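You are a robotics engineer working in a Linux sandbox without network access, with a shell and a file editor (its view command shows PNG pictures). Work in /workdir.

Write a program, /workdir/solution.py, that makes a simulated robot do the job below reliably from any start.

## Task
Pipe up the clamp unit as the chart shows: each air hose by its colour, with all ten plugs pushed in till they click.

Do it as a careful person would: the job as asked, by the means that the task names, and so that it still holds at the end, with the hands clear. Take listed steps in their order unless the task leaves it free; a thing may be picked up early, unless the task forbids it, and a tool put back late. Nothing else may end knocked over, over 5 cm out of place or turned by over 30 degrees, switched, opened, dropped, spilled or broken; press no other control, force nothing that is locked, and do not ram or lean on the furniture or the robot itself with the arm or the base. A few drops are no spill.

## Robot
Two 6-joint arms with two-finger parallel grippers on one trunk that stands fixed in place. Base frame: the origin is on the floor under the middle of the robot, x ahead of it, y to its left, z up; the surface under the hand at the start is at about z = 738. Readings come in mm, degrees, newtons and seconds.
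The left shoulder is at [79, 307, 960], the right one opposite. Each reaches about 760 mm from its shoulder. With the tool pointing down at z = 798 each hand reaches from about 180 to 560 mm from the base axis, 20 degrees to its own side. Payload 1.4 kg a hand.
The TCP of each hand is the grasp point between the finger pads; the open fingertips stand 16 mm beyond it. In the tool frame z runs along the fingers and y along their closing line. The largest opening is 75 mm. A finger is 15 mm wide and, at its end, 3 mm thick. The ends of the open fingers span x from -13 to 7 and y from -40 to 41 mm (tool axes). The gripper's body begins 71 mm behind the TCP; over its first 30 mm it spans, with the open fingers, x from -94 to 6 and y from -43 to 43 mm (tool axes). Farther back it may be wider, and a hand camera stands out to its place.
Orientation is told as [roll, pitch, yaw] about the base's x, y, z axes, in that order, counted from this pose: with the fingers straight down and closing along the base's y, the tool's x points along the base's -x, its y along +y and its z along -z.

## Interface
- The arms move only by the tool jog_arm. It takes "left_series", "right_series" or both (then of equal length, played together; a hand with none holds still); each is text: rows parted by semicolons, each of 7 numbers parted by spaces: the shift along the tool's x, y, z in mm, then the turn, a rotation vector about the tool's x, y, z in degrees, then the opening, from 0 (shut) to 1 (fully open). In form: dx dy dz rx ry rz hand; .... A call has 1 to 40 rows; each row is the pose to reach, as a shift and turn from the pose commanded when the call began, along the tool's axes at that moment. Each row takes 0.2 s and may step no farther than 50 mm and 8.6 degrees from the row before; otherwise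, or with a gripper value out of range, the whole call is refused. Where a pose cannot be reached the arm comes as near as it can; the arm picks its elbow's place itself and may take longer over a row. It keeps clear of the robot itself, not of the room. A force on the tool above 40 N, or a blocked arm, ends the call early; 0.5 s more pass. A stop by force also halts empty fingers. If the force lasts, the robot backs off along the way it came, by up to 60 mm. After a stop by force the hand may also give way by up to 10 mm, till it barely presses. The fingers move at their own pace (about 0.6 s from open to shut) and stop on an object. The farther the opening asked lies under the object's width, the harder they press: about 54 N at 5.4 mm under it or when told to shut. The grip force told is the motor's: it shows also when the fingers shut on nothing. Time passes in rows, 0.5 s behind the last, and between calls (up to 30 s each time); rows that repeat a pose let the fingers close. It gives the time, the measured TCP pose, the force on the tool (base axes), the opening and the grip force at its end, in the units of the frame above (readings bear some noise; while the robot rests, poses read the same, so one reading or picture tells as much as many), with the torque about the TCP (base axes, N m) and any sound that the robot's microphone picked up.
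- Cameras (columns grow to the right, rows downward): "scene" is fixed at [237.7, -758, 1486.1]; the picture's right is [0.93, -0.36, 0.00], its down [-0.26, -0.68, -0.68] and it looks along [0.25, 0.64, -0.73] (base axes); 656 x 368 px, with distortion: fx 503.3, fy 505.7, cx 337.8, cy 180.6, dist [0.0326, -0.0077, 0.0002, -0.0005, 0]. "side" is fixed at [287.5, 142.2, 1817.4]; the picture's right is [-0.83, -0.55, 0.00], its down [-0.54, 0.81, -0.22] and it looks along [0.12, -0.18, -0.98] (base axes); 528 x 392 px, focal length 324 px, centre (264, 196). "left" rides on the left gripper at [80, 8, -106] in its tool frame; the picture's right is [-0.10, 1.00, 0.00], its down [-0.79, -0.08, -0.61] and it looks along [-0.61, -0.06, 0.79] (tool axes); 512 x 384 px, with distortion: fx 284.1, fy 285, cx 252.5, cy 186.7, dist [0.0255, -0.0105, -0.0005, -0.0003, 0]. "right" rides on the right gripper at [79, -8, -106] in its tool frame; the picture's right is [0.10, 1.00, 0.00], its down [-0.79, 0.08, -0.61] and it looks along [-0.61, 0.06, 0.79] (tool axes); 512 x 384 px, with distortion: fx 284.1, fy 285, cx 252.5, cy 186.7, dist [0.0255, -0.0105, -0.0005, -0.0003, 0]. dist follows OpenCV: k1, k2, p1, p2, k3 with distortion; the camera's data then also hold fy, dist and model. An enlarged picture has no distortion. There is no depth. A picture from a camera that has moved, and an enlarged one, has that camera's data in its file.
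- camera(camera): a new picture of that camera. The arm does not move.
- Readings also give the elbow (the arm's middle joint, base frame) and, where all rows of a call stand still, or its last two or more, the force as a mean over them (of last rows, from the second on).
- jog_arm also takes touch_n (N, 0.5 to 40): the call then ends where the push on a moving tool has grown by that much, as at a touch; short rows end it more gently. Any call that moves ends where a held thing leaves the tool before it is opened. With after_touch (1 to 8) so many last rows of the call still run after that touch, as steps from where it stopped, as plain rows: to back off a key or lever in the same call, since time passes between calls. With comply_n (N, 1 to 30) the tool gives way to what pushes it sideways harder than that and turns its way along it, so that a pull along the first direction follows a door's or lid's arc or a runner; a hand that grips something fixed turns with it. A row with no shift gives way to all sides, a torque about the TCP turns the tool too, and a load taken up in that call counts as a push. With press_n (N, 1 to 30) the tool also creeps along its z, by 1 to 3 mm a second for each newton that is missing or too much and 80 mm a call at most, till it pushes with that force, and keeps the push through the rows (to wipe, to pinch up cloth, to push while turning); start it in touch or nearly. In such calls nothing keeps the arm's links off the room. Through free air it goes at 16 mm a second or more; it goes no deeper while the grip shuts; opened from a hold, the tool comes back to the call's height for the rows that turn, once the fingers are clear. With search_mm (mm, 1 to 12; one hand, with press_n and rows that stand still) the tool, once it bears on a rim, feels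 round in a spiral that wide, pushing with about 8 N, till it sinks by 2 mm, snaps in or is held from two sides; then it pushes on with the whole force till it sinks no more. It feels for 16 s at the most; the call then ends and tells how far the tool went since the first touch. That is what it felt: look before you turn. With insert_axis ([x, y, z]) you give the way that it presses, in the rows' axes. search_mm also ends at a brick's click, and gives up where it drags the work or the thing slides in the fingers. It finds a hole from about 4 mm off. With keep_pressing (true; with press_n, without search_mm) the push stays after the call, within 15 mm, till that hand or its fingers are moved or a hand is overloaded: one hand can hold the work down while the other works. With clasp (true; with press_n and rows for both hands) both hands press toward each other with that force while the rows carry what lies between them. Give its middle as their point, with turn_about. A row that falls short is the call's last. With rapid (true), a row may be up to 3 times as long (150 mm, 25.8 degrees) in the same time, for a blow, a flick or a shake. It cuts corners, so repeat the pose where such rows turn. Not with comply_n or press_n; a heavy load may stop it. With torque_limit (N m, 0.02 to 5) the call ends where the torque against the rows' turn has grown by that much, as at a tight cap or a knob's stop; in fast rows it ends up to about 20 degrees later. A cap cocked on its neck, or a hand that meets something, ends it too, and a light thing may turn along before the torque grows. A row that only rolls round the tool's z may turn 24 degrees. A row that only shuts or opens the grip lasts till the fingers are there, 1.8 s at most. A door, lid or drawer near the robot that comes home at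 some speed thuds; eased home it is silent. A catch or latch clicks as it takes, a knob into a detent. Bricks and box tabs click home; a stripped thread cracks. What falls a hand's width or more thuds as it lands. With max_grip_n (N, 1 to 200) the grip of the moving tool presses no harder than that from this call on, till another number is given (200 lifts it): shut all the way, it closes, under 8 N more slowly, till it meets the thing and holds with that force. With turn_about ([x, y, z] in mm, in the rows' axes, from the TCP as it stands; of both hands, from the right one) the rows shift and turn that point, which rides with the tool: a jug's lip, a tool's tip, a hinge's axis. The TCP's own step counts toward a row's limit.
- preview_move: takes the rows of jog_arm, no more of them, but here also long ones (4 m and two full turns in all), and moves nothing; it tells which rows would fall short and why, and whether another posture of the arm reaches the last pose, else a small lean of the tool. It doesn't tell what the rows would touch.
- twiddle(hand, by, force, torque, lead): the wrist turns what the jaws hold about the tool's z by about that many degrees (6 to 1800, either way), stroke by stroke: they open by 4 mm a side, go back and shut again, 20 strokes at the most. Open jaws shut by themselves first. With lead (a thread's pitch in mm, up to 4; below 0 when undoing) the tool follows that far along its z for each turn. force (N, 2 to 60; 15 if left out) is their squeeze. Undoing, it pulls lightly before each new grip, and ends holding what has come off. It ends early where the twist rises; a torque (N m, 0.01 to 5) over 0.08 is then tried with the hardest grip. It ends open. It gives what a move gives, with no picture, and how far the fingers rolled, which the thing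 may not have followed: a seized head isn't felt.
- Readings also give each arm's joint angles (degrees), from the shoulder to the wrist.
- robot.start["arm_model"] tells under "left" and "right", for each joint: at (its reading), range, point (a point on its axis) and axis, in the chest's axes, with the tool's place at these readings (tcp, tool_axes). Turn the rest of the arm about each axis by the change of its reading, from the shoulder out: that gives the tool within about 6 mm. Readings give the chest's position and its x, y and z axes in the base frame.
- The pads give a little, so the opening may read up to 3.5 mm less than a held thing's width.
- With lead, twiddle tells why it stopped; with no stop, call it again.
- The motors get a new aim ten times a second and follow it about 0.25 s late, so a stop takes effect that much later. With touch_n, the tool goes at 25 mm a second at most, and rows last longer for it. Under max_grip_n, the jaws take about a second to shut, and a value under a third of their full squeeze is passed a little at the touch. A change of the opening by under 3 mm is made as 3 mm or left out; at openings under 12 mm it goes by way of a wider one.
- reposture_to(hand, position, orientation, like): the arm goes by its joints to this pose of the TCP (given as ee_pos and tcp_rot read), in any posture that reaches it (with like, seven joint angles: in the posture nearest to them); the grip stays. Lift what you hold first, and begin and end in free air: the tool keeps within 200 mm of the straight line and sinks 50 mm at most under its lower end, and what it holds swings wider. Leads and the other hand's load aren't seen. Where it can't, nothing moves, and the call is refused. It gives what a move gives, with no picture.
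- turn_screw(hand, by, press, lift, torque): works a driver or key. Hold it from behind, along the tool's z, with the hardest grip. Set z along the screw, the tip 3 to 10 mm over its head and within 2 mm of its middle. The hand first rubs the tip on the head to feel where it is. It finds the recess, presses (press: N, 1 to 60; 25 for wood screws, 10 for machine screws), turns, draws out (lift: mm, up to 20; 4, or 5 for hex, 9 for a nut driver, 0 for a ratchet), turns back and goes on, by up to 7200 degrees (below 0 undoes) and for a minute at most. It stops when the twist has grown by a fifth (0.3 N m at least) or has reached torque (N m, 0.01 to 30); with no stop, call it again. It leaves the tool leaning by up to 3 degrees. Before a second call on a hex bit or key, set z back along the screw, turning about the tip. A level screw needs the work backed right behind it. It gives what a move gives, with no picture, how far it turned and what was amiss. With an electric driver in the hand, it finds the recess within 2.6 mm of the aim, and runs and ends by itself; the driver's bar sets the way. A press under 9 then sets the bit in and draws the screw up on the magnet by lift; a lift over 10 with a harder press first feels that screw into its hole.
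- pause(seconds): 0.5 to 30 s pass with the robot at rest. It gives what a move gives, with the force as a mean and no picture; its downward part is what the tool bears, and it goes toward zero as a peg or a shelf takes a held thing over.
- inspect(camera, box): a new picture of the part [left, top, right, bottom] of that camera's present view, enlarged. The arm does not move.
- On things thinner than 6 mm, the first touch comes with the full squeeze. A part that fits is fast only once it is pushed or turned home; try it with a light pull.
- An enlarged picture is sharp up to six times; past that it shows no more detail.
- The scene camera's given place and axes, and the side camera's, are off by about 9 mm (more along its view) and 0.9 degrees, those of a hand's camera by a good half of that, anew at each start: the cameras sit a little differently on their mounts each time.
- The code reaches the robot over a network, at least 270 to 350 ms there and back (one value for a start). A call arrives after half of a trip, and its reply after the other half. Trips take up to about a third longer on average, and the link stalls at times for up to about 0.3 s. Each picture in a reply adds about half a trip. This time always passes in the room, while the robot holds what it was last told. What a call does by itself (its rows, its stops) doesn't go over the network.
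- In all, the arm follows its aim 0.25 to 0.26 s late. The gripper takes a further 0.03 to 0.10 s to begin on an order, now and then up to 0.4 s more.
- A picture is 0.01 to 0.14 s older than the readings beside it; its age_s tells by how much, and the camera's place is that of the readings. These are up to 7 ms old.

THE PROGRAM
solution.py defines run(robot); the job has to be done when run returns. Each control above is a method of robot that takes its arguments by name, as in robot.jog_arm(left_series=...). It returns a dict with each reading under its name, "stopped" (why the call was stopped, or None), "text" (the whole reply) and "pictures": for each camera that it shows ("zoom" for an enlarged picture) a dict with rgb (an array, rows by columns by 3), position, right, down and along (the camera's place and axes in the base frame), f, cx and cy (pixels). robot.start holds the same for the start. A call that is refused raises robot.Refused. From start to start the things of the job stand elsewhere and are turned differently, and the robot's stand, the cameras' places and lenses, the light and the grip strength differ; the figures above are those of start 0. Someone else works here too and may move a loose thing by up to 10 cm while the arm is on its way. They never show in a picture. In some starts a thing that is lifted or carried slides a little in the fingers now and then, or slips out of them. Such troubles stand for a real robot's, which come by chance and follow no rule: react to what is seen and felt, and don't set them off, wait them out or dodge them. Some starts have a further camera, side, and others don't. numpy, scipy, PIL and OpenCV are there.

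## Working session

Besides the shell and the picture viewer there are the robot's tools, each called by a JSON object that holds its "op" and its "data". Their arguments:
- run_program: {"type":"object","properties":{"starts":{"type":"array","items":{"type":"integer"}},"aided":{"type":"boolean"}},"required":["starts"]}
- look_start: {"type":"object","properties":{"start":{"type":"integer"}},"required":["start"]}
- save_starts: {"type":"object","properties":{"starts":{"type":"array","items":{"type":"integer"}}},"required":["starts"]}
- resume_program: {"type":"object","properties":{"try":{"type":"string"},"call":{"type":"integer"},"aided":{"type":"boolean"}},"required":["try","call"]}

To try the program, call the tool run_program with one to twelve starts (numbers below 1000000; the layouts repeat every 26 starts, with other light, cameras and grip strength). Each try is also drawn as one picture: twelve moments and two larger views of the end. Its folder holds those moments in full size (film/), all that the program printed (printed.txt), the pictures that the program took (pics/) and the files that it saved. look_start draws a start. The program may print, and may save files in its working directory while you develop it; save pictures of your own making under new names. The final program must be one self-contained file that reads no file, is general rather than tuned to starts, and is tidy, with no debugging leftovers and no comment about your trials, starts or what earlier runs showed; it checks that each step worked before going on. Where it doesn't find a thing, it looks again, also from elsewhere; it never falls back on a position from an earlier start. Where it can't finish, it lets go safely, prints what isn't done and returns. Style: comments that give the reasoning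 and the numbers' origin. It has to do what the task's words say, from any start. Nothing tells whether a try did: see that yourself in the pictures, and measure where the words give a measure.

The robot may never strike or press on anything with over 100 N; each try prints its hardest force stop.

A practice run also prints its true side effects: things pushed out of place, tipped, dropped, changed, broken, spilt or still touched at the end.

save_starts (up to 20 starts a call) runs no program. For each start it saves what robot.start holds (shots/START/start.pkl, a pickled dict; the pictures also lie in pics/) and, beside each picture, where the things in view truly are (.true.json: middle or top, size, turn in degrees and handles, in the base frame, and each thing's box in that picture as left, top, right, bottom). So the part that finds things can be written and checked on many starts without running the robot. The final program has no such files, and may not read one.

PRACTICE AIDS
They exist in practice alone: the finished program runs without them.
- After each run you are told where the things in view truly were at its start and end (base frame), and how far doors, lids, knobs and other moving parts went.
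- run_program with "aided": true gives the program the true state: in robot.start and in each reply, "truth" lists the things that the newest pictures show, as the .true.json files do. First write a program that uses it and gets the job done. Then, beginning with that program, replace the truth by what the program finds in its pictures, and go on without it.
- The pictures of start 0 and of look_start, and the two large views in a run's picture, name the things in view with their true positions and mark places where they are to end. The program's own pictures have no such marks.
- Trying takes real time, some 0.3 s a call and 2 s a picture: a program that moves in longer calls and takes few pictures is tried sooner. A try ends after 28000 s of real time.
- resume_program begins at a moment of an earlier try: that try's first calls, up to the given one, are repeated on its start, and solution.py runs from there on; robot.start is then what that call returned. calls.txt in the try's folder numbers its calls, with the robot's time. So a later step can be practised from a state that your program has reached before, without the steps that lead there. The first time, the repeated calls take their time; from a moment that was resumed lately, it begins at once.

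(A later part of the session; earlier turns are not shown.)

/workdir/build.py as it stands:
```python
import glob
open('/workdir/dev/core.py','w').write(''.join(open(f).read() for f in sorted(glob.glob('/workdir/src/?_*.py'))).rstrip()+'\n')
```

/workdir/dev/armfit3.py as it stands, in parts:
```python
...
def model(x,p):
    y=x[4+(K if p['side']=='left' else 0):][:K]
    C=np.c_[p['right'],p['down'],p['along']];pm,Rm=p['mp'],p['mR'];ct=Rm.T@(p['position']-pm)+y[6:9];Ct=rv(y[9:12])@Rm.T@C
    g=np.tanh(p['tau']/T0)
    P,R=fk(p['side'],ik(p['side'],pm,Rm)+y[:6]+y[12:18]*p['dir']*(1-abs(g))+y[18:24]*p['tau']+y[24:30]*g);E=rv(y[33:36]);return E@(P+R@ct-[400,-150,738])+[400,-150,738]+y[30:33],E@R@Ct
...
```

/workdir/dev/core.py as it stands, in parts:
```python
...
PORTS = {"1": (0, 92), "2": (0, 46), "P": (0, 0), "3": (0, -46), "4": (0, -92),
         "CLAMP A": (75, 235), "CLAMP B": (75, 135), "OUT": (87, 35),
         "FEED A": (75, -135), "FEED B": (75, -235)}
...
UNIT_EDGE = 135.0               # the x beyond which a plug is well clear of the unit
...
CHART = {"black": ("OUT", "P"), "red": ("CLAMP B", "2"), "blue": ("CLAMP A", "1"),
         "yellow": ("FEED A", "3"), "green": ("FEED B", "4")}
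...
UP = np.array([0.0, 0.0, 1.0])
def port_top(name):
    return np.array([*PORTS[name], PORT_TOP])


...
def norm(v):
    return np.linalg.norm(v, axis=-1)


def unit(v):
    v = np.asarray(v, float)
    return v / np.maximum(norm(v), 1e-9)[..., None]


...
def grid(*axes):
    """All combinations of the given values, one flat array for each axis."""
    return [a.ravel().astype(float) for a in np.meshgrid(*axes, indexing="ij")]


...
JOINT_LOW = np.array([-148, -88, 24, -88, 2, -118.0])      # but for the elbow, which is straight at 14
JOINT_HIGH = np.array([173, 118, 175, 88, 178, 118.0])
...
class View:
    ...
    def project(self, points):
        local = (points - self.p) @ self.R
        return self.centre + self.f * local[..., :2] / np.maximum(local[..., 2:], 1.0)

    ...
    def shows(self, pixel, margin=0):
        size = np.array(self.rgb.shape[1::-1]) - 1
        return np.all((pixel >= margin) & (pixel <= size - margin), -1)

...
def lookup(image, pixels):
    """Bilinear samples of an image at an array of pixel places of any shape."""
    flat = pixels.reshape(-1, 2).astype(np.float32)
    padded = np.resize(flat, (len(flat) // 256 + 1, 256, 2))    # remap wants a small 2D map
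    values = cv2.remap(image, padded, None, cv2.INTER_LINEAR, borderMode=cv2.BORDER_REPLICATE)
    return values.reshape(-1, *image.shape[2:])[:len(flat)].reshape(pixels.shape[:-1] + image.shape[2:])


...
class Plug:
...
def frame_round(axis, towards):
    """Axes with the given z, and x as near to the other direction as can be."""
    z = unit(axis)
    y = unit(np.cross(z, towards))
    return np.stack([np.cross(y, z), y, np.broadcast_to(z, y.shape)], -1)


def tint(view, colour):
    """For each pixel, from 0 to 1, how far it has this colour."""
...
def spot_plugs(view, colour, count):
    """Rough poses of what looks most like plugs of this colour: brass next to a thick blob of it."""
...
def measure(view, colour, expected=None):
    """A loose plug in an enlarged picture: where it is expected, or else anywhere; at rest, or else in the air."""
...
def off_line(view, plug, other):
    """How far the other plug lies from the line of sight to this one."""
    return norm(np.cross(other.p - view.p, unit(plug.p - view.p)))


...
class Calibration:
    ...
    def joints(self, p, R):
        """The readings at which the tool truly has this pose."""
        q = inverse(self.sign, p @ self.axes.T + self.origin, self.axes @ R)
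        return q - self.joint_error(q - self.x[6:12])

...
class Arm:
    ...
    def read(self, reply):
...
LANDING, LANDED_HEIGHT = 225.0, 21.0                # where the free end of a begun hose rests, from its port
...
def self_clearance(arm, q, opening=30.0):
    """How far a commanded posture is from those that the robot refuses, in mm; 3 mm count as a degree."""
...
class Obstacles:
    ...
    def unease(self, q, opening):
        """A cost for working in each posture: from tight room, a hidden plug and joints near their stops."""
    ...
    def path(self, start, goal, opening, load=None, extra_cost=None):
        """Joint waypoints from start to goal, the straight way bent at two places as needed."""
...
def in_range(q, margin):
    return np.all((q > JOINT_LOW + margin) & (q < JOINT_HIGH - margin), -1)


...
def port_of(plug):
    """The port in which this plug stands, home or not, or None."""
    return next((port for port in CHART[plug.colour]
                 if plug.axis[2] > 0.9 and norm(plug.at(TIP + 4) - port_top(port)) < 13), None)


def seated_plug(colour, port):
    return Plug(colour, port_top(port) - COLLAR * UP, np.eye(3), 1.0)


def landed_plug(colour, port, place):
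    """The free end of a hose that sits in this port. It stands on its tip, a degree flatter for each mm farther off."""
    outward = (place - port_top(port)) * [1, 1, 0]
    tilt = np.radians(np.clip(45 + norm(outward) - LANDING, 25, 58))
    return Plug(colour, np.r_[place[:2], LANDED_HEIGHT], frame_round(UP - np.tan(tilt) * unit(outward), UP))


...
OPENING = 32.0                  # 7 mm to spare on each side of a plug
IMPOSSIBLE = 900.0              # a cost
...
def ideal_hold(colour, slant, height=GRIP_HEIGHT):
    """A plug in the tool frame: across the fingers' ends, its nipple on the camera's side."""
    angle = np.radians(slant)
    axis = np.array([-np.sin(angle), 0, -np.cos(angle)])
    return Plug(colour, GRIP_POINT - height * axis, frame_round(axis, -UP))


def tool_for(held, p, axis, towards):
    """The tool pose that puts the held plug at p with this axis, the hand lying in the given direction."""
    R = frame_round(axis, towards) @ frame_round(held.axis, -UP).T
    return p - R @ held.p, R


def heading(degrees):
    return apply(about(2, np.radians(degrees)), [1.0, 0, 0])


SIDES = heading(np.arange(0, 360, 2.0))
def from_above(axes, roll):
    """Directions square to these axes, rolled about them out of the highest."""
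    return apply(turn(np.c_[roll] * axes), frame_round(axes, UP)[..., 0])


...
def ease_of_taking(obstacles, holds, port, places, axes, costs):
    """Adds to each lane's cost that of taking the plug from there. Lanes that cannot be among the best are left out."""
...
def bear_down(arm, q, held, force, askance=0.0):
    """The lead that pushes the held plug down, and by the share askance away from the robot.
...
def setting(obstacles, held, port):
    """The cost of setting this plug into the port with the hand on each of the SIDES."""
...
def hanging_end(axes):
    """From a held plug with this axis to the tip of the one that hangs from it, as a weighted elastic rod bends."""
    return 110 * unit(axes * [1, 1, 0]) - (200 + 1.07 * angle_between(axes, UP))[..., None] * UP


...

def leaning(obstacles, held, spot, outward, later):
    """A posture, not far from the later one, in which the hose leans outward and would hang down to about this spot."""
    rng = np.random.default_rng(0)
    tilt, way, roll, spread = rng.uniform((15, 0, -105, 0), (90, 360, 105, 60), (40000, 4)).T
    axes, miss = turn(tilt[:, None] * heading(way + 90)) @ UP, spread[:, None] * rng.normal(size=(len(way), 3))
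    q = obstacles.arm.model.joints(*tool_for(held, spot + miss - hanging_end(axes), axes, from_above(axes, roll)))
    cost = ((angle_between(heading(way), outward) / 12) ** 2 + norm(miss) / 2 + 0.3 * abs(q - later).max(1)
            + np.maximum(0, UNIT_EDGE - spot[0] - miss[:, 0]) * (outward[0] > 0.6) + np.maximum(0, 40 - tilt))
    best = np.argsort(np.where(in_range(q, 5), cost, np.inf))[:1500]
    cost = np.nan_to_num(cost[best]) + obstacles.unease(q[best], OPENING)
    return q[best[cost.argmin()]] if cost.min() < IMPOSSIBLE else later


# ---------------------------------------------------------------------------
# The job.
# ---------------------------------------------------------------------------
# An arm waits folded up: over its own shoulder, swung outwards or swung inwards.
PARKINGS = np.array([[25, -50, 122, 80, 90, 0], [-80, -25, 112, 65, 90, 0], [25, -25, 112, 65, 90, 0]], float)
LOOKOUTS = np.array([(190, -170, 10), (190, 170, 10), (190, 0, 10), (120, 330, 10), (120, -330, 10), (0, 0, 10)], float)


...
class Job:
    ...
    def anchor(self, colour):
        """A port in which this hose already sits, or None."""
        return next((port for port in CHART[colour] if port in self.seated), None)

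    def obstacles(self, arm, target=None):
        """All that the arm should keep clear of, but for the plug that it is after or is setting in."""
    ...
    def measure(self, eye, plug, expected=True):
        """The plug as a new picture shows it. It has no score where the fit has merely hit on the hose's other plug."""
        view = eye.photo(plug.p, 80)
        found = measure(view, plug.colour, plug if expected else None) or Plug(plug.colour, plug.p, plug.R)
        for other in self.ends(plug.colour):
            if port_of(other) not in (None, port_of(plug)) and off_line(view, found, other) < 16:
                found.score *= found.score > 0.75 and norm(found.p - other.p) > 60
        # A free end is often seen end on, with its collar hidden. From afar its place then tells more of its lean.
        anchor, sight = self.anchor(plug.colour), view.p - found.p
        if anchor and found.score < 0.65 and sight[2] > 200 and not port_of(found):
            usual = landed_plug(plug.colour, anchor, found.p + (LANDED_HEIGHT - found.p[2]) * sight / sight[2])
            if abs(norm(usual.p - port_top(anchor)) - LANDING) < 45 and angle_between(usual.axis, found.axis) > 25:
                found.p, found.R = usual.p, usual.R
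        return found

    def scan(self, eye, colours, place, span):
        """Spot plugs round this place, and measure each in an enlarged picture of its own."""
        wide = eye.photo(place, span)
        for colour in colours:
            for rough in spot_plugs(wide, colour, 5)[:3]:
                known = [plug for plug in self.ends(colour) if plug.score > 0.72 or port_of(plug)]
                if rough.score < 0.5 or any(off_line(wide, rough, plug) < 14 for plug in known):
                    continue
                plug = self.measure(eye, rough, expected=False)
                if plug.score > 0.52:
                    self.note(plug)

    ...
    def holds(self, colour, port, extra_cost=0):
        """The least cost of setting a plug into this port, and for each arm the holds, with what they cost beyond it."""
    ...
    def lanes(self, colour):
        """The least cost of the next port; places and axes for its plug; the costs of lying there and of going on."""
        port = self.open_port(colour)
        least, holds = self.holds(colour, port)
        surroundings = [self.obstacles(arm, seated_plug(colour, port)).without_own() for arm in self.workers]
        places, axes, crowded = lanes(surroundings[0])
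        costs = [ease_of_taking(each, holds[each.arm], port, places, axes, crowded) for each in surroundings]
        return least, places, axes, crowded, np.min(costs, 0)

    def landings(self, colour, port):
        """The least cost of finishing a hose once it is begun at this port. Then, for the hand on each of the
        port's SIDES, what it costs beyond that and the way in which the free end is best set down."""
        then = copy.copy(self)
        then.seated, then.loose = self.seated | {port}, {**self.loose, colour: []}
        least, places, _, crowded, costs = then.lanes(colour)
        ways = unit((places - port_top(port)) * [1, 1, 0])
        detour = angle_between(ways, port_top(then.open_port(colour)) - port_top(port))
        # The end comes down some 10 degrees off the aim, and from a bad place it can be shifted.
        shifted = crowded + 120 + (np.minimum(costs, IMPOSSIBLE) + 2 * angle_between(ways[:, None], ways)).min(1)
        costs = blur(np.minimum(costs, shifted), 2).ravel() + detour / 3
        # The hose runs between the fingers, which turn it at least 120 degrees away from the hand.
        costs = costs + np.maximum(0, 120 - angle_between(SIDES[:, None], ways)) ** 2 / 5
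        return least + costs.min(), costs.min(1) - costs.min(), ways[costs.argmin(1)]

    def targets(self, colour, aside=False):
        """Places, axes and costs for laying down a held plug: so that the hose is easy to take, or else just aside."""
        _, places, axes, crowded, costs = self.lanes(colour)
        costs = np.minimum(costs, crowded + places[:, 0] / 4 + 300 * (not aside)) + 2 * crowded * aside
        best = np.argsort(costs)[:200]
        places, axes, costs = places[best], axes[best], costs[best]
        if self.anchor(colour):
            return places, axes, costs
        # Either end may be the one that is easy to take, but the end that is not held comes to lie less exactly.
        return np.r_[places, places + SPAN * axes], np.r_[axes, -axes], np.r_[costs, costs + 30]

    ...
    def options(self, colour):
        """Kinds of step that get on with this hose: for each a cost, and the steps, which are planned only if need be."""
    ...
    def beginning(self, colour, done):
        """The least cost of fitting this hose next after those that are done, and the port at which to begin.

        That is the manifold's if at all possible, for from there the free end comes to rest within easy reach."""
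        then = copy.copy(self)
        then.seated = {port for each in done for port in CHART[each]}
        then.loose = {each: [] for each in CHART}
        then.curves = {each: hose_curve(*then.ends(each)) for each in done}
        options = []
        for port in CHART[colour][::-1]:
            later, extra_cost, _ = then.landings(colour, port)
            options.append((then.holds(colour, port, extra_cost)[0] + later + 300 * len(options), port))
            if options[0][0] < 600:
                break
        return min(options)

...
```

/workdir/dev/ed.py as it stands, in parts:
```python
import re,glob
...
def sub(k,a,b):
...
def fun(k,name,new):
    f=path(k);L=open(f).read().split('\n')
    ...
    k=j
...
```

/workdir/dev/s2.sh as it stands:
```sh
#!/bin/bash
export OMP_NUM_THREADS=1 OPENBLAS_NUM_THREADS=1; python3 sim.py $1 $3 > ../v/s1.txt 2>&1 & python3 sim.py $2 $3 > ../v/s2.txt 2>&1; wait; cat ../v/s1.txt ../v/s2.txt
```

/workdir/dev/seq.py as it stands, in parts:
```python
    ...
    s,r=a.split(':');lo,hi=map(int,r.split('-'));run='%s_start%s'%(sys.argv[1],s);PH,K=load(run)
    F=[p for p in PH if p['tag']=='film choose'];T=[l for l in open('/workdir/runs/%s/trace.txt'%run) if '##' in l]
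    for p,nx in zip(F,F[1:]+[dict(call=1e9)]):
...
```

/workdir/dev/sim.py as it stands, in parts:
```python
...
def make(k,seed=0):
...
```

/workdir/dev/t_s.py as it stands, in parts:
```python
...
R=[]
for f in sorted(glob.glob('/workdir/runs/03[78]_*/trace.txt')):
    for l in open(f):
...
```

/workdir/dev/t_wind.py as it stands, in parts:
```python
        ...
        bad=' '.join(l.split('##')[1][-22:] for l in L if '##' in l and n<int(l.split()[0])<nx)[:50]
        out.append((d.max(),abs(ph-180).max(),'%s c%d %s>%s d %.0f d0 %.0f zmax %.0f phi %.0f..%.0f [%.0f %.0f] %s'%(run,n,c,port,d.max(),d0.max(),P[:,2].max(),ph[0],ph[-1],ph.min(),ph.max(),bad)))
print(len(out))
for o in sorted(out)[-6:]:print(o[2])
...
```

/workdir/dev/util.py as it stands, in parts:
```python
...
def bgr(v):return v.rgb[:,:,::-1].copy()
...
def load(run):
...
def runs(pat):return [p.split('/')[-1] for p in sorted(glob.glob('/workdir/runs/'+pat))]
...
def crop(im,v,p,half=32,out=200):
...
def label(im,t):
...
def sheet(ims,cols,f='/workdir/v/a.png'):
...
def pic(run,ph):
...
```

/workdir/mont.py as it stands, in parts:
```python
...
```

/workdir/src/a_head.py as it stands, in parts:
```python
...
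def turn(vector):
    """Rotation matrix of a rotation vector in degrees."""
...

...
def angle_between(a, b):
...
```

View /workdir/v/a.png

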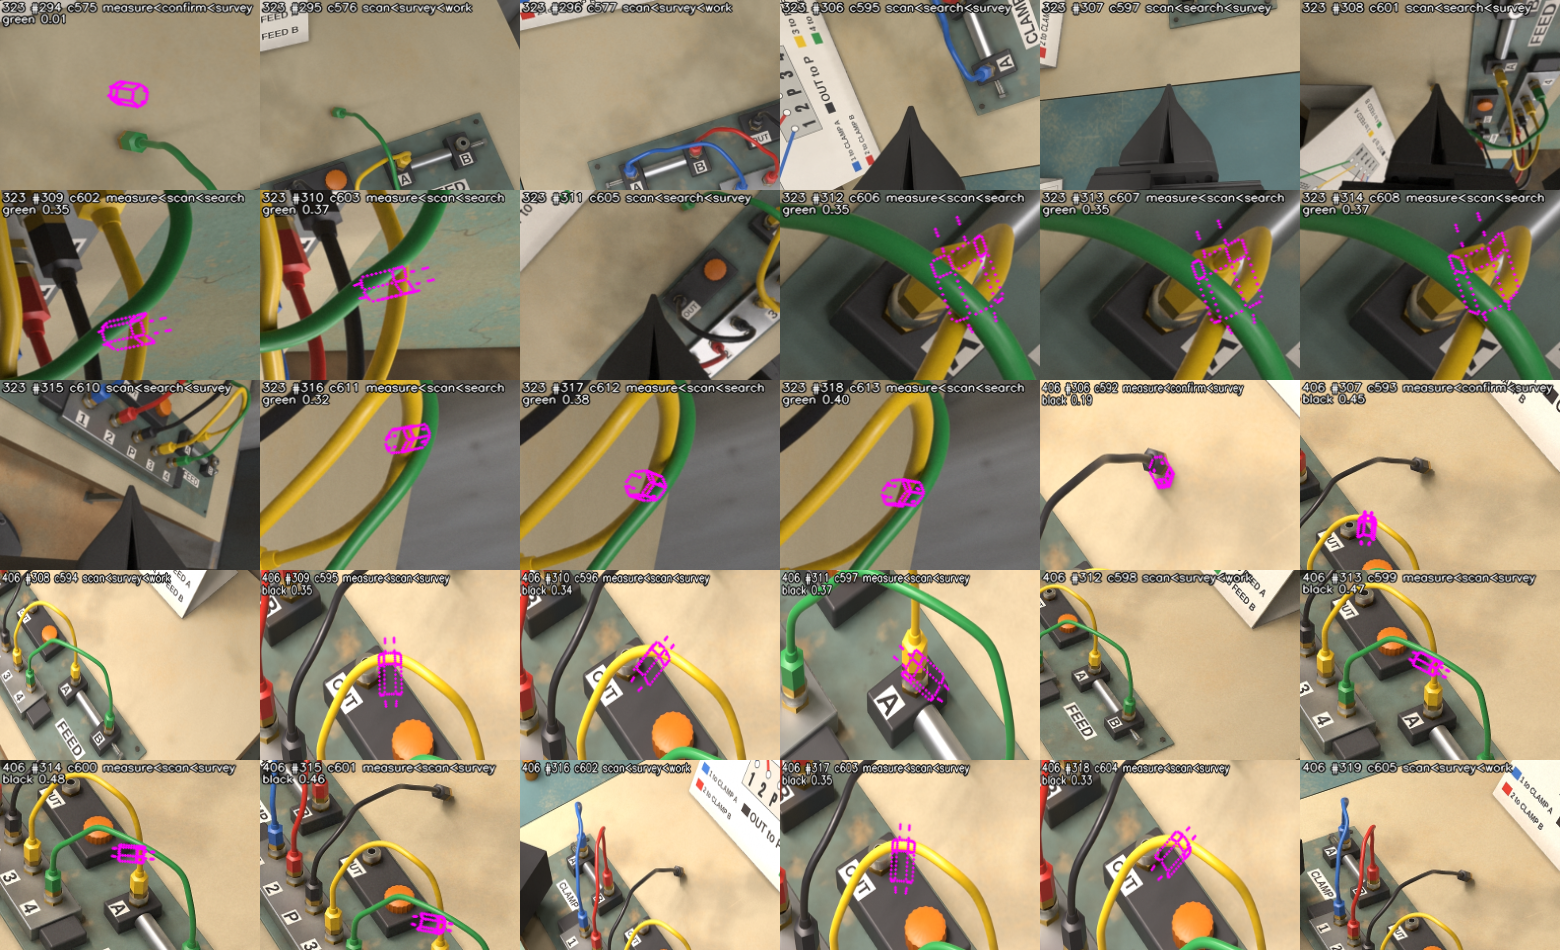

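```bash
cd /workdir/dev; cat > e.py <<'E'
from ed import *
s=open(path('f')).read().rstrip('\n')+'''


def spot_end(view, colour, port):
    """The free end of a hose that sits in this port, or None. Seen from behind, it is a mere blob of its colour."""
    angle, distance = grid(np.arange(-125, 125, 0.6), np.arange(-60, 55, 2.5) + LANDING)
    places = port_top(port) * [1, 1, 0] + distance[:, None] * heading(angle) + LANDED_HEIGHT * UP
    bodies = places + 5 * unit(UP - heading(angle))
    sight = unit(view.p - bodies)
    circle = heading(np.arange(0, 360, 20)) @ np.swapaxes(frame_round(sight, UP), 1, 2)
    core, rim, around = (lookup(tint(view, colour), view.project(bodies[:, None] + radius * circle)).mean(1)
                         for radius in (3, 6.5, 16))
    merit = ((core + 3 * rim) / 4 - around) * view.shows(view.project(bodies[:, None] + 16 * circle)).all(1)
    if colour == "black":                           # the unit's own corners would pass for it
        merit *= places[:, 0] > UNIT_EDGE
    for name, height in itertools.product(PORTS if colour == "yellow" else [port], (-10, 5, 20)):
        merit *= norm(np.cross(port_top(name) + height * UP - bodies, sight)) > 12
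    if merit.max() > 0.65:
        end = landed_plug(colour, port, places[merit.argmax()])
        return Plug(colour, end.p, end.R, 0.6)

'''
open(path('f'),'w').write(s)
E
python3 e.py; cd ..; python3 build.py; cd dev; cat > t_end2.py <<'E'
from util import *
import core,inspect
exec(inspect.getsource(core.spot_end).replace('> 0.65','> 0.4').replace('end.R, 0.6)','end.R, merit.max())'),core.__dict__)
R=[];ims=[]
for r in runs('03[78]_*'):
    PH,K=load(r);J=K['jobs'];last=0
    for j,nx in zip(J,J[1:]):
        lo,last=last,j['n']
        for c in CHART:
            an=[p for p in CHART[c] if p in j['seated']]
            if len(an)!=1:continue
            T=[p['fits'][-1] for p in PH if j['n']<p['call']<nx['n'] and 'look_closely<approach' in p['tag'] and p['fits'] and p['fits'][-1][5]>.7 and p['fits'][-1][6]==c]
            if not T:continue
            t=Plug(c,T[0][3],T[0][4])
            for p in [p for p in PH if lo<p['call']<=j['n'] and p['side'][0]=='s' and ('survey' in p['tag'] or 'film choose' in p['tag'])][-4:]:
                v=pic(r,p);e=core.spot_end(v,c,an[0]);vis=v.shows(v.project(t.p),20*v.f/norm(v.p-t.p))
                ok=e and off_line(v,e,t)<12;R.append((vis,e.score if e else 0,bool(ok),norm(e.p-t.p) if ok else 0))
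                if vis and not(ok and e.score>.65) or e and not ok and e.score>.65:
                    im=bgr(v)
                    if e:cv2.circle(im,tuple(v.project(e.p).astype(int).tolist()),int(18*v.f/norm(v.p-e.p)),(255,0,255))
                    ims.append(label(crop(im,v,e.p if e and e.score>.65 else t.p,50,170),'%s c%d %s\nvis%d ok%d %.2f'%(r[1:3]+r[8:],p['call'],c,vis,bool(ok),R[-1][1])))
                v.rgb=None;v.tints={}
R=np.array(R);hit=(R[:,2]>0)&(R[:,1]>.65);print(len(R),R[:,0].sum(),hit.sum(),((R[:,2]==0)&(R[:,1]>.65)).sum(),np.percentile(R[hit,3],[50,90,100]),np.percentile(R[R[:,2]>0,1]*100,[2,10,50]))
sheet(ims[:45],9)
E
time python3 t_end2.py
```

```text
553 344.0 352 0 [ 4.6 10.8 21. ] [57.4 82.8 93.9]
real	0m48.386s
user	0m39.632s
sys	0m10.329s
```

View /workdir/v/a.png

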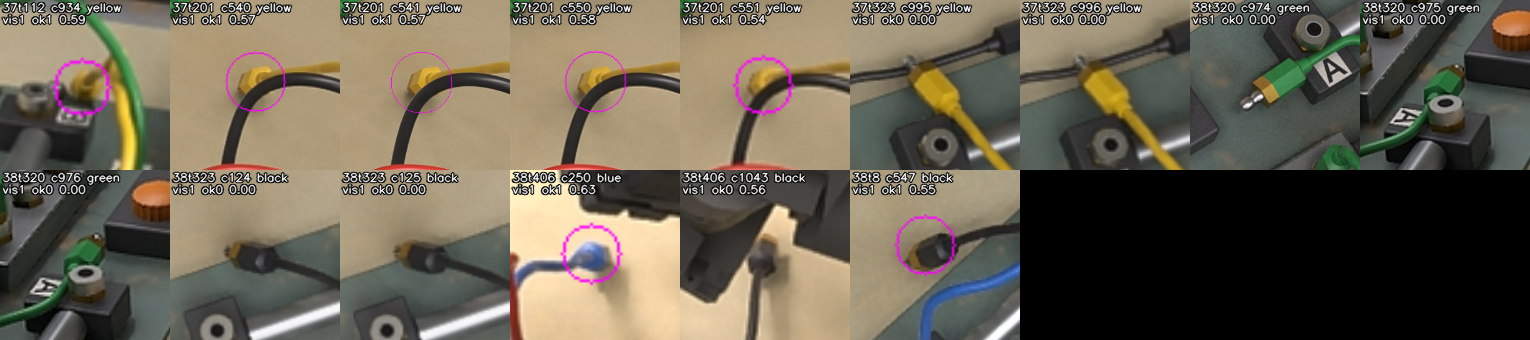

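```bash
cd /workdir/dev; sed -i 's/\.65/.55/g; s/> 0.55/> 0.65/' t_end2.py; python3 t_end2.py; cat > e.py <<'E'
from ed import *
sub('f','merit.max() > 0.65','merit.max() > 0.57')
sub('h','''        anchor, sight = self.anchor(plug.colour), view.p - found.p
        if anchor and found.score < 0.65 and sight[2] > 200 and not port_of(found):
            usual = landed_plug(plug.colour, anchor, found.p + (LANDED_HEIGHT - found.p[2]) * sight / sight[2])
            if abs(norm(usual.p - port_top(anchor)) - LANDING) < 45 and angle_between(usual.axis, found.axis) > 25:
                found.p, found.R = usual.p, usual.R
        return found
''','''        anchor = self.anchor(plug.colour)
        if anchor and found.score < 0.65 and view.p[2] > 220 and not port_of(found):
            end = spot_end(view, plug.colour, anchor)
            if end and (found.score < end.score or off_line(view, end, found) > 10
                        or angle_between(end.axis, found.axis) > 25):
                return end
        return found
''')
sub('h','''            for rough in spot_plugs(wide, colour, 5)[:3]:
''','''            end = self.anchor(colour) and spot_end(wide, colour, self.anchor(colour))
            for rough in [end] if end else spot_plugs(wide, colour, 5)[:3]:
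''')
sub('h','self.measure(eye, rough, expected=False)','self.measure(eye, rough, expected=rough is end)')
sub('h','(120, 330, 10), (120, -330, 10)','(90, 330, 10), (90, -330, 10)')
fun('g','leaning','''
def leaning(obstacles, held, spot, outward, later):
    """A posture, not far from the later one, in which the hose leans outward and would hang down to about this spot."""
    rng = np.random.default_rng(0)
    # What is tried: the plug's tilt, the way that it leans, the hand's roll about it, and a miss of the spot.
    lowest, highest = (15, -360, -105, -300, -300, -300), (90, 360, 105, 300, 300, 300)
    trials = rng.uniform(lowest, highest, (30000, 6))
    trials[:, 3:] *= rng.uniform(0, 0.6, (len(trials), 1))
    for scatter in (12, 5, 0):
        tilt, way, roll, miss = *trials.T[:3], trials[:, 3:]
        axes = turn(tilt[:, None] * heading(way + 90)) @ UP
        q = obstacles.arm.model.joints(*tool_for(held, spot + miss - hanging_end(axes), axes, from_above(axes, roll)))
        cost = ((angle_between(heading(way), outward) / 12) ** 2 + norm(miss) / 2 + 0.3 * abs(q - later).max(1)
                + np.maximum(0, min(0, UNIT_EDGE - spot[0]) - miss[:, 0]) + np.maximum(0, 40 - tilt))
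        best = np.argsort(np.where(in_range(q, 5), cost, np.inf))[:1000]
        cost = np.nan_to_num(cost[best]) + obstacles.unease(q[best], OPENING)
        best = best[np.argsort(cost)[:20]]
        trials = np.clip(np.tile(trials[best], (200, 1)) + scatter * rng.normal(size=(4000, 6)), lowest, highest)
    return q[best[0]] if cost.min() < IMPOSSIBLE else later
''')
E
python3 e.py; cd ..; python3 build.py; cd dev; cat t_land3.py | head -40
```

```text
553 344.0 362 1 [ 4.6 10.8 21. ] [57.4 82.8 93.9]
from util import *
import re
az=lambda v:np.degrees(np.arctan2(v[...,1],v[...,0]));wr=lambda a:(a+180)%360-180
E=[];h=ideal_hold('red',55)
for run in runs('03[2-7]_*'):
    L=open('../runs/%s/trace.txt'%run).read().split('\n')
    try:PH,K=load(run)
    except Exception:continue
    C={c['n']:c for c in K['calls']};mv=[]
    for i,l in enumerate(L):
        if 'move go<carry' in l or 'move raise_hose' in l:mv.append(int(l.split()[0]))
        m=re.search(r'carried (.*) side (\S+) aim (\S+)',l)
        if not m or m[1] not in '12P34' or len(mv)<4:continue
        n=int(l.split()[0]);port=m[1];c=next(c for c in CHART if port in CHART[c]);j=next(j for j in K['jobs'] if j['n']>n)
        if port not in j['seated'] or not j['loose'][c]:continue
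        if any('carried' in x for x in L[i+1:] if x.split() and x.split()[0].isdigit() and int(x.split()[0])<j['n']):continue
        p=j['loose'][c][0];v=p.p-port_top(port);side,aim=float(m[2]),float(m[3]);row=[]
        if norm(v)<100:continue
        for k in mv[-4:-1]:
            cc=C[max(x for x in C if x<=k)];P,R=K[cc['side']].tool(cc['q']);X=R@h.axis;t=angle_between(X,UP)
            hand=az(turn(unit(np.cross(X,UP))*t)@-R[:,2]);row+=[wr(az(X)-hand+side-aim),wr(az(X)-aim),t]
        E.append([wr(az(v)-aim),wr(az(-p.axis)-az(v)) if p.score>.65 else 0,wr(side+180-aim),*row,norm(v[:2]),aim])
        if '323' in run or abs(E[-1][0])>30:print(run,n,port,np.round(E[-1]).astype(int))
E=np.array(E);np.save('land.npy',E);print(len(E),E[:,0].std())
N=['opp','tw0','az0','t0','twH','azH','tH','twL','azL','tL']
sheet([plot([(E[:,k],E[:,0],(255,0,0),0)],(-120,120),(-70,70),(380,260),'err vs '+N[k-2]) for k in(2,3,6,7,9,10)]+[plot([(E[:,0],E[:,1],(255,0,0),0)],(-70,70),(-70,70),(380,260),'off vs err'),plot([(E[:,9],E[:,1],(255,0,0),0)],(-120,120),(-70,70),(380,260),'off vs twL')],4)
for cols in([2],[6],[9],[10],[9,10],[6,9,10],[2,6,7,9,10]):
    b=np.linalg.lstsq(E[:,cols],E[:,0],rcond=None)[0];print([N[k-2] for k in cols],b.round(2).tolist(),(E[:,0]-E[:,cols]@b).std().round(1))
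```

```bash
cd /workdir/dev; cat > e.py <<'E'
from ed import *
sub('h','''        costs = [ease_of_taking(each, holds[each.arm], port, places, axes, crowded) for each in surroundings]
        return least, places, axes, crowded, np.min(costs, 0)
''','''        # A free end springs up to 20 degrees out of the direction in which it is laid.
        costs = [[ease_of_taking(each, holds[each.arm], port, places, axes @ turn(spring * UP), crowded)
                  for each in surroundings] for spring in ((0, 18, -18) if self.anchor(colour) else (0,))]
        return least, places, axes, crowded, np.min(costs, 1).clip(0, IMPOSSIBLE).mean(0)
''')
sub('h','(np.minimum(costs, IMPOSSIBLE) + 2 * angle_between','(costs + 2 * angle_between')
sub('h','later + 300 * len(options)','later + 100 * len(options)')
sub('h','if options[0][0] < 600:','if options[0][0] < 200:')
sub('h','''costs = np.minimum(costs, crowded + places[:, 0] / 4 + 300 * (not aside)) + 2 * crowded * aside''','''costs = np.minimum(costs, crowded + places[:, 0] / 4 + (100 + costs / 4) * (not aside)) + 2 * crowded * aside''')
E
python3 e.py; cd ..; python3 build.py; cd dev; ./s2.sh 38407,38320,38323,554 505,38008,37112,308
```

```text
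38407 n=10 [430 458 375 456 333] 49+68s | gre Rake:l 38 | gre Shift:l 74 | gre>4:l 58 (aim-100 miss[ 1  1 -2] lean-91/20) (aim-100 miss[  8  79 -89] lean-86/17) s48 @-91 | gre>FB:r 7 s-152 | yel>3:l 45 s176 @26 | yel>FA:l 18 s72 !phi122/d194 | blu Shift:l 6 | blu>1:l 4 s158 @53 | blu>CA:l 2 s54 | bla Shift:l 22 | bla>P:l 4 s170 @7 | bla>OT:l 5 s44 | red Shift:l 13 | red>2:l 4 s170 @76 | red Shift:l 12 @42 | red>CB:l 4 s42
38320 n=10 [1777 1404 1364 2855 1173] 44+62s | gre Shift:r 7 | gre>FB:r 118 s98 @-47 | gre Shift:r 446 !phi111/d194 @-18 | gre Restart: 0 | gre>FB:r 33 (aim70 miss[0 0 0] lean62/43) (aim70 miss[ 0  0 -1] lean81/41) s-126 @62 | gre>4:l 7 s46 | yel>3:l 28 s62 @-30 | yel Shift:r 29 @52 | yel>FA:l 11 s68 !phi118/d195 | bla Shift:r 23 | bla>P:l 9 s78 @-36 | bla>OT:l 13 s48 | red Shift:r 22 | red>2:l 9 s64 @-53 | red>CB:l 26 s52 | blu>1:l 4 s86 @-17 | blu>CA:l 8 s64
38323 n=10 [417 372 345 323 341] 49+63s | gre>4:r 13 s126 @-40 | gre>FB:r 41 s-134 | red>2:r 4 s-72 @30 | red>CB:l 4 s66 | blu>1:l 78 s-170 @58 | blu>CA:l 5 s76 | yel Shift:r 9 | yel>FA:r 4 s104 @-55 | yel>3:r 7 s130 !phi360/d193 | bla>P:r 3 s146 @17 | bla>OT:r 15 s-70
554 n=10 [1097 960 925 973 845] 46+60s | gre Shift:r 7 | gre Shift:r 6 | gre>FB:r 173 (aim70 miss[0 0 1] lean71/42) (aim70 miss[0 0 0] lean77/42) s-122 @48 | gre>4:l 14 s48 | yel>3:l 64 s68 @-36 | yel Shift:r 35 @8 | yel>FA:l 14 s66 !phi116/d192 | bla Shift:r 15 | bla>P:l 12 s90 @-47 | bla Shift:r 11 @-32 | bla>OT:l 14 s50 | red Shift:r 19 | red>2:l 16 s68 @-44 | red>CB:l 11 s54 | blu>1:l 6 s96 @-8 | blu>CA:l 7 s68
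505 n=10 [471 427 367 366 554] 51+75s | blu>1:l 38 s158 @54 | blu>CA:l 4 s28 | yel Rake:l 28 | yel>FA:r 161 (aim70 miss[0 0 1] lean73/39) (aim70 miss[-1  0  0] lean79/41) s-142 @76 | yel>3:r 7 s72 | gre Rake:l 23 | red Shift:r 136 | red>2:l 4 s164 @41 | red>CB:l 3 s24 | gre Rake:l 42 | gre Shift:l 211 | gre>FB:r 86 (aim70 miss[2 0 0] lean75/40) (aim70 miss[ 0  0 -1] lean72/46) s-164 @80 | gre Shift:l 12 @68 | gre>4:r 4 s-164 | bla Shift:r 58 | bla>P:l 33 s152 @10 | bla>OT:l 7 s40
38008 n=10 [1688 1584 1534 2857 1351] 45+75s | gre Shift:r 7 | gre Shift:r 6 | gre>FB:r 151 s92 @-5 | gre Restart: 0 | gre>FB:r 53 (aim70 miss[0 0 0] lean71/41) (aim70 miss[ 0 -1  0] lean78/39) s-126 @59 | gre>4:l 45 s48 | yel>3:l 28 s64 @-38 | yel Shift:r 29 @53 | yel>FA:l 12 s68 !phi118/d192 | bla Shift:r 24 | bla>P:l 30 s74 @-47 | bla Shift:r 14 @-30 | bla>OT:l 12 s48 | red Shift:r 25 | red>2:l 30 s64 @-50 | red>CB:l 23 s48 | blu>1:l 4 s88 @-49 | blu>CA:r 12 s-38
37112 n=10 [2070 1962 1918 2856 1734] 47+73s | gre Shift:r 7 | gre Shift:r 6 | gre>FB:r 150 s92 @-12 | gre Restart: 0 | gre>FB:r 40 (aim70 miss[0 0 1] lean71/42) (aim70 miss[-2 -1  0] lean74/40) s-126 @76 | gre Shift:l 234 @74 | gre>4:l 152 s48 | yel>3:l 28 s64 @-44 | yel Shift:r 29 @50 | yel>FA:l 11 s68 !phi118/d196 | bla Shift:r 29 | bla>P:l 19 s80 @-22 | bla>OT:l 11 s48 | red Shift:r 32 | red>2:l 30 (aim-50 miss[ 1 40 28] lean-58/36) s64 @-71 | red Shift:r 315 @11 | red>CB:l 5 s50 | blu>1:l 4 (aim-20 miss[ 0 44 10] lean-35/40) s86 @-46 | blu>CA:r 11 s-38
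308 n=10 [312 292 263 263 274] 30+51s | gre>4:r 6 s170 @-12 | gre>FB:r 10 s-80 | yel>3:r 42 s170 @-47 | yel>FA:r 3 s-56 | blu Shift:r 13 | blu>1:r 4 s170 @-25 | blu>CA:r 53 s-54 !phi116/d195 | red>2:r 4 s170 @-7 | red>CB:r 5 s-40 | bla>P:r 4 s170 @-15 | bla>OT:r 4 s-48
```

```bash
cd /workdir/dev; cat > t_8.py <<'E'
from sim import *
print(JOINT_LOW,JOINT_HIGH)
for k in (38320,38008,37112,554,580):
    j=make(k);j.loose={c:[] for c in CHART};j.curves={}
    for arm,port,m in((j.arms[1],'FEED B',az(SIDES)<0),(j.arms[0],'4',az(SIDES)<999)):
        ob=j.obstacles(arm,seated_plug('green',port));o=[]
        for sl in(48,50,52,54,56,58,60):
            h=ideal_hold('green',sl);c=np.where(m,setting(ob,h,port),np.inf);i=c.argmin();o.append('%d:%.0f@%.0f'%(sl,c[i],az(SIDES[i])))
            if np.isfinite(c[i]):q=arm.model.joints(*tool_for(h,seated_plug('green',port).p,UP,SIDES[i]));x='%s own %.0f room %.0f'%(q.round(),self_clearance(arm,q),bear_down(arm,q,h,28,.2)[1])
        print(k,port,*o,x)
E
python3 t_8.py
```

```text
[-148.  -88.   24.  -88.    2. -118.] [173. 118. 175.  88. 178. 118.]
38320 FEED B 48:59@-126 50:83@-126 52:171@-128 54:inf@0 56:inf@0 58:inf@0 60:inf@0 [ -67.   17.  141.   38.   39. -115.] own 6 room 5
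38320 4 48:inf@0 50:inf@0 52:inf@0 54:187@48 56:44@48 58:36@46 60:35@46 [ 65.  75.  37.  47.  32. -70.] own 9 room 21
38008 FEED B 48:56@-126 50:71@-126 52:88@-128 54:inf@0 56:inf@0 58:inf@0 60:inf@0 [ -67.   16.  141.   39.   39. -115.] own 6 room 6
38008 4 48:inf@0 50:812@50 52:59@48 54:48@48 56:47@48 58:inf@0 60:inf@0 [ 66.  72.  40.  45.  36. -66.] own 9 room 17
37112 FEED B 48:58@-126 50:71@-126 52:82@-128 54:inf@0 56:inf@0 58:inf@0 60:inf@0 [ -67.   19.  142.   36.   39. -115.] own 6 room 6
37112 4 48:inf@0 50:inf@0 52:inf@0 54:437@48 56:47@46 58:inf@0 60:inf@0 [ 66.  76.  34.  50.  36. -68.] own 7 room 16
554 FEED B 48:55@-120 50:65@-122 52:210@-124 54:inf@0 56:inf@0 58:inf@0 60:inf@0 [ -59.   17.  141.   40.   41. -113.] own 5 room 6
554 4 48:15@48 50:8@48 52:1@48 54:1@48 56:3@48 58:10@46 60:59@78 [ 66.  50.  94. -15.  50. -27.] own 16 room 14
580 FEED B 48:59@-120 50:68@-122 52:inf@0 54:inf@0 56:inf@0 58:inf@0 60:inf@0 [ -59.   17.  140.   41.   43. -114.] own 6 room 6
580 4 48:20@50 50:13@50 52:6@48 54:2@48 56:3@48 58:12@48 60:61@78 [ 66.  51.  92. -14.  50. -27.] own 14 room 13
```

```bash
cd /workdir; ls; wc -l src/*; cat solution.py; cat dev/ed.py; cat dev/s2.sh
```

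```text
build.py
dev
mont.py
pics
runs
shots
solution.py
src
start0
v
   102 src/a_head.py
    69 src/b_kin.py
   198 src/c_view.py
   321 src/d_plug.py
   225 src/e_arm.py
   319 src/f_world.py
   329 src/g_plan.py
   822 src/h_job.py
  2385 total
import sys;sys.path.insert(0,'/workdir/dev')
import harness,core
def run(robot):harness.guard(robot,lambda r,k:core.run(r),3300)
import re,glob
def path(k):return glob.glob('/workdir/src/%s_*.py'%k)[0]
def sub(k,a,b):
    f=path(k);s=open(f).read();assert s.count(a)==1,(f,a,s.count(a));open(f,'w').write(s.replace(a,b))
def fun(k,name,new):
    f=path(k);L=open(f).read().split('\n')
    I=[i for i,l in enumerate(L) if re.match(r' *(def|class) %s\b'%name,l)];assert len(I)==1,(name,I)
    i=I[0];ind=len(L[i])-len(L[i].lstrip());j=i+1
    while j<len(L) and (not L[j].strip() or len(L[j])-len(L[j].lstrip())>ind):j+=1
    k=j
    while not L[k-1].strip():k-=1
    L[i:(k if new.strip() else j)]=new.strip('\n').rstrip().split('\n') if new.strip() else []
    open(f,'w').write('\n'.join(L))
#!/bin/bash
export OMP_NUM_THREADS=1 OPENBLAS_NUM_THREADS=1; python3 sim.py $1 $3 > ../v/s1.txt 2>&1 & python3 sim.py $2 $3 > ../v/s2.txt 2>&1; wait; cat ../v/s1.txt ../v/s2.txt
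```

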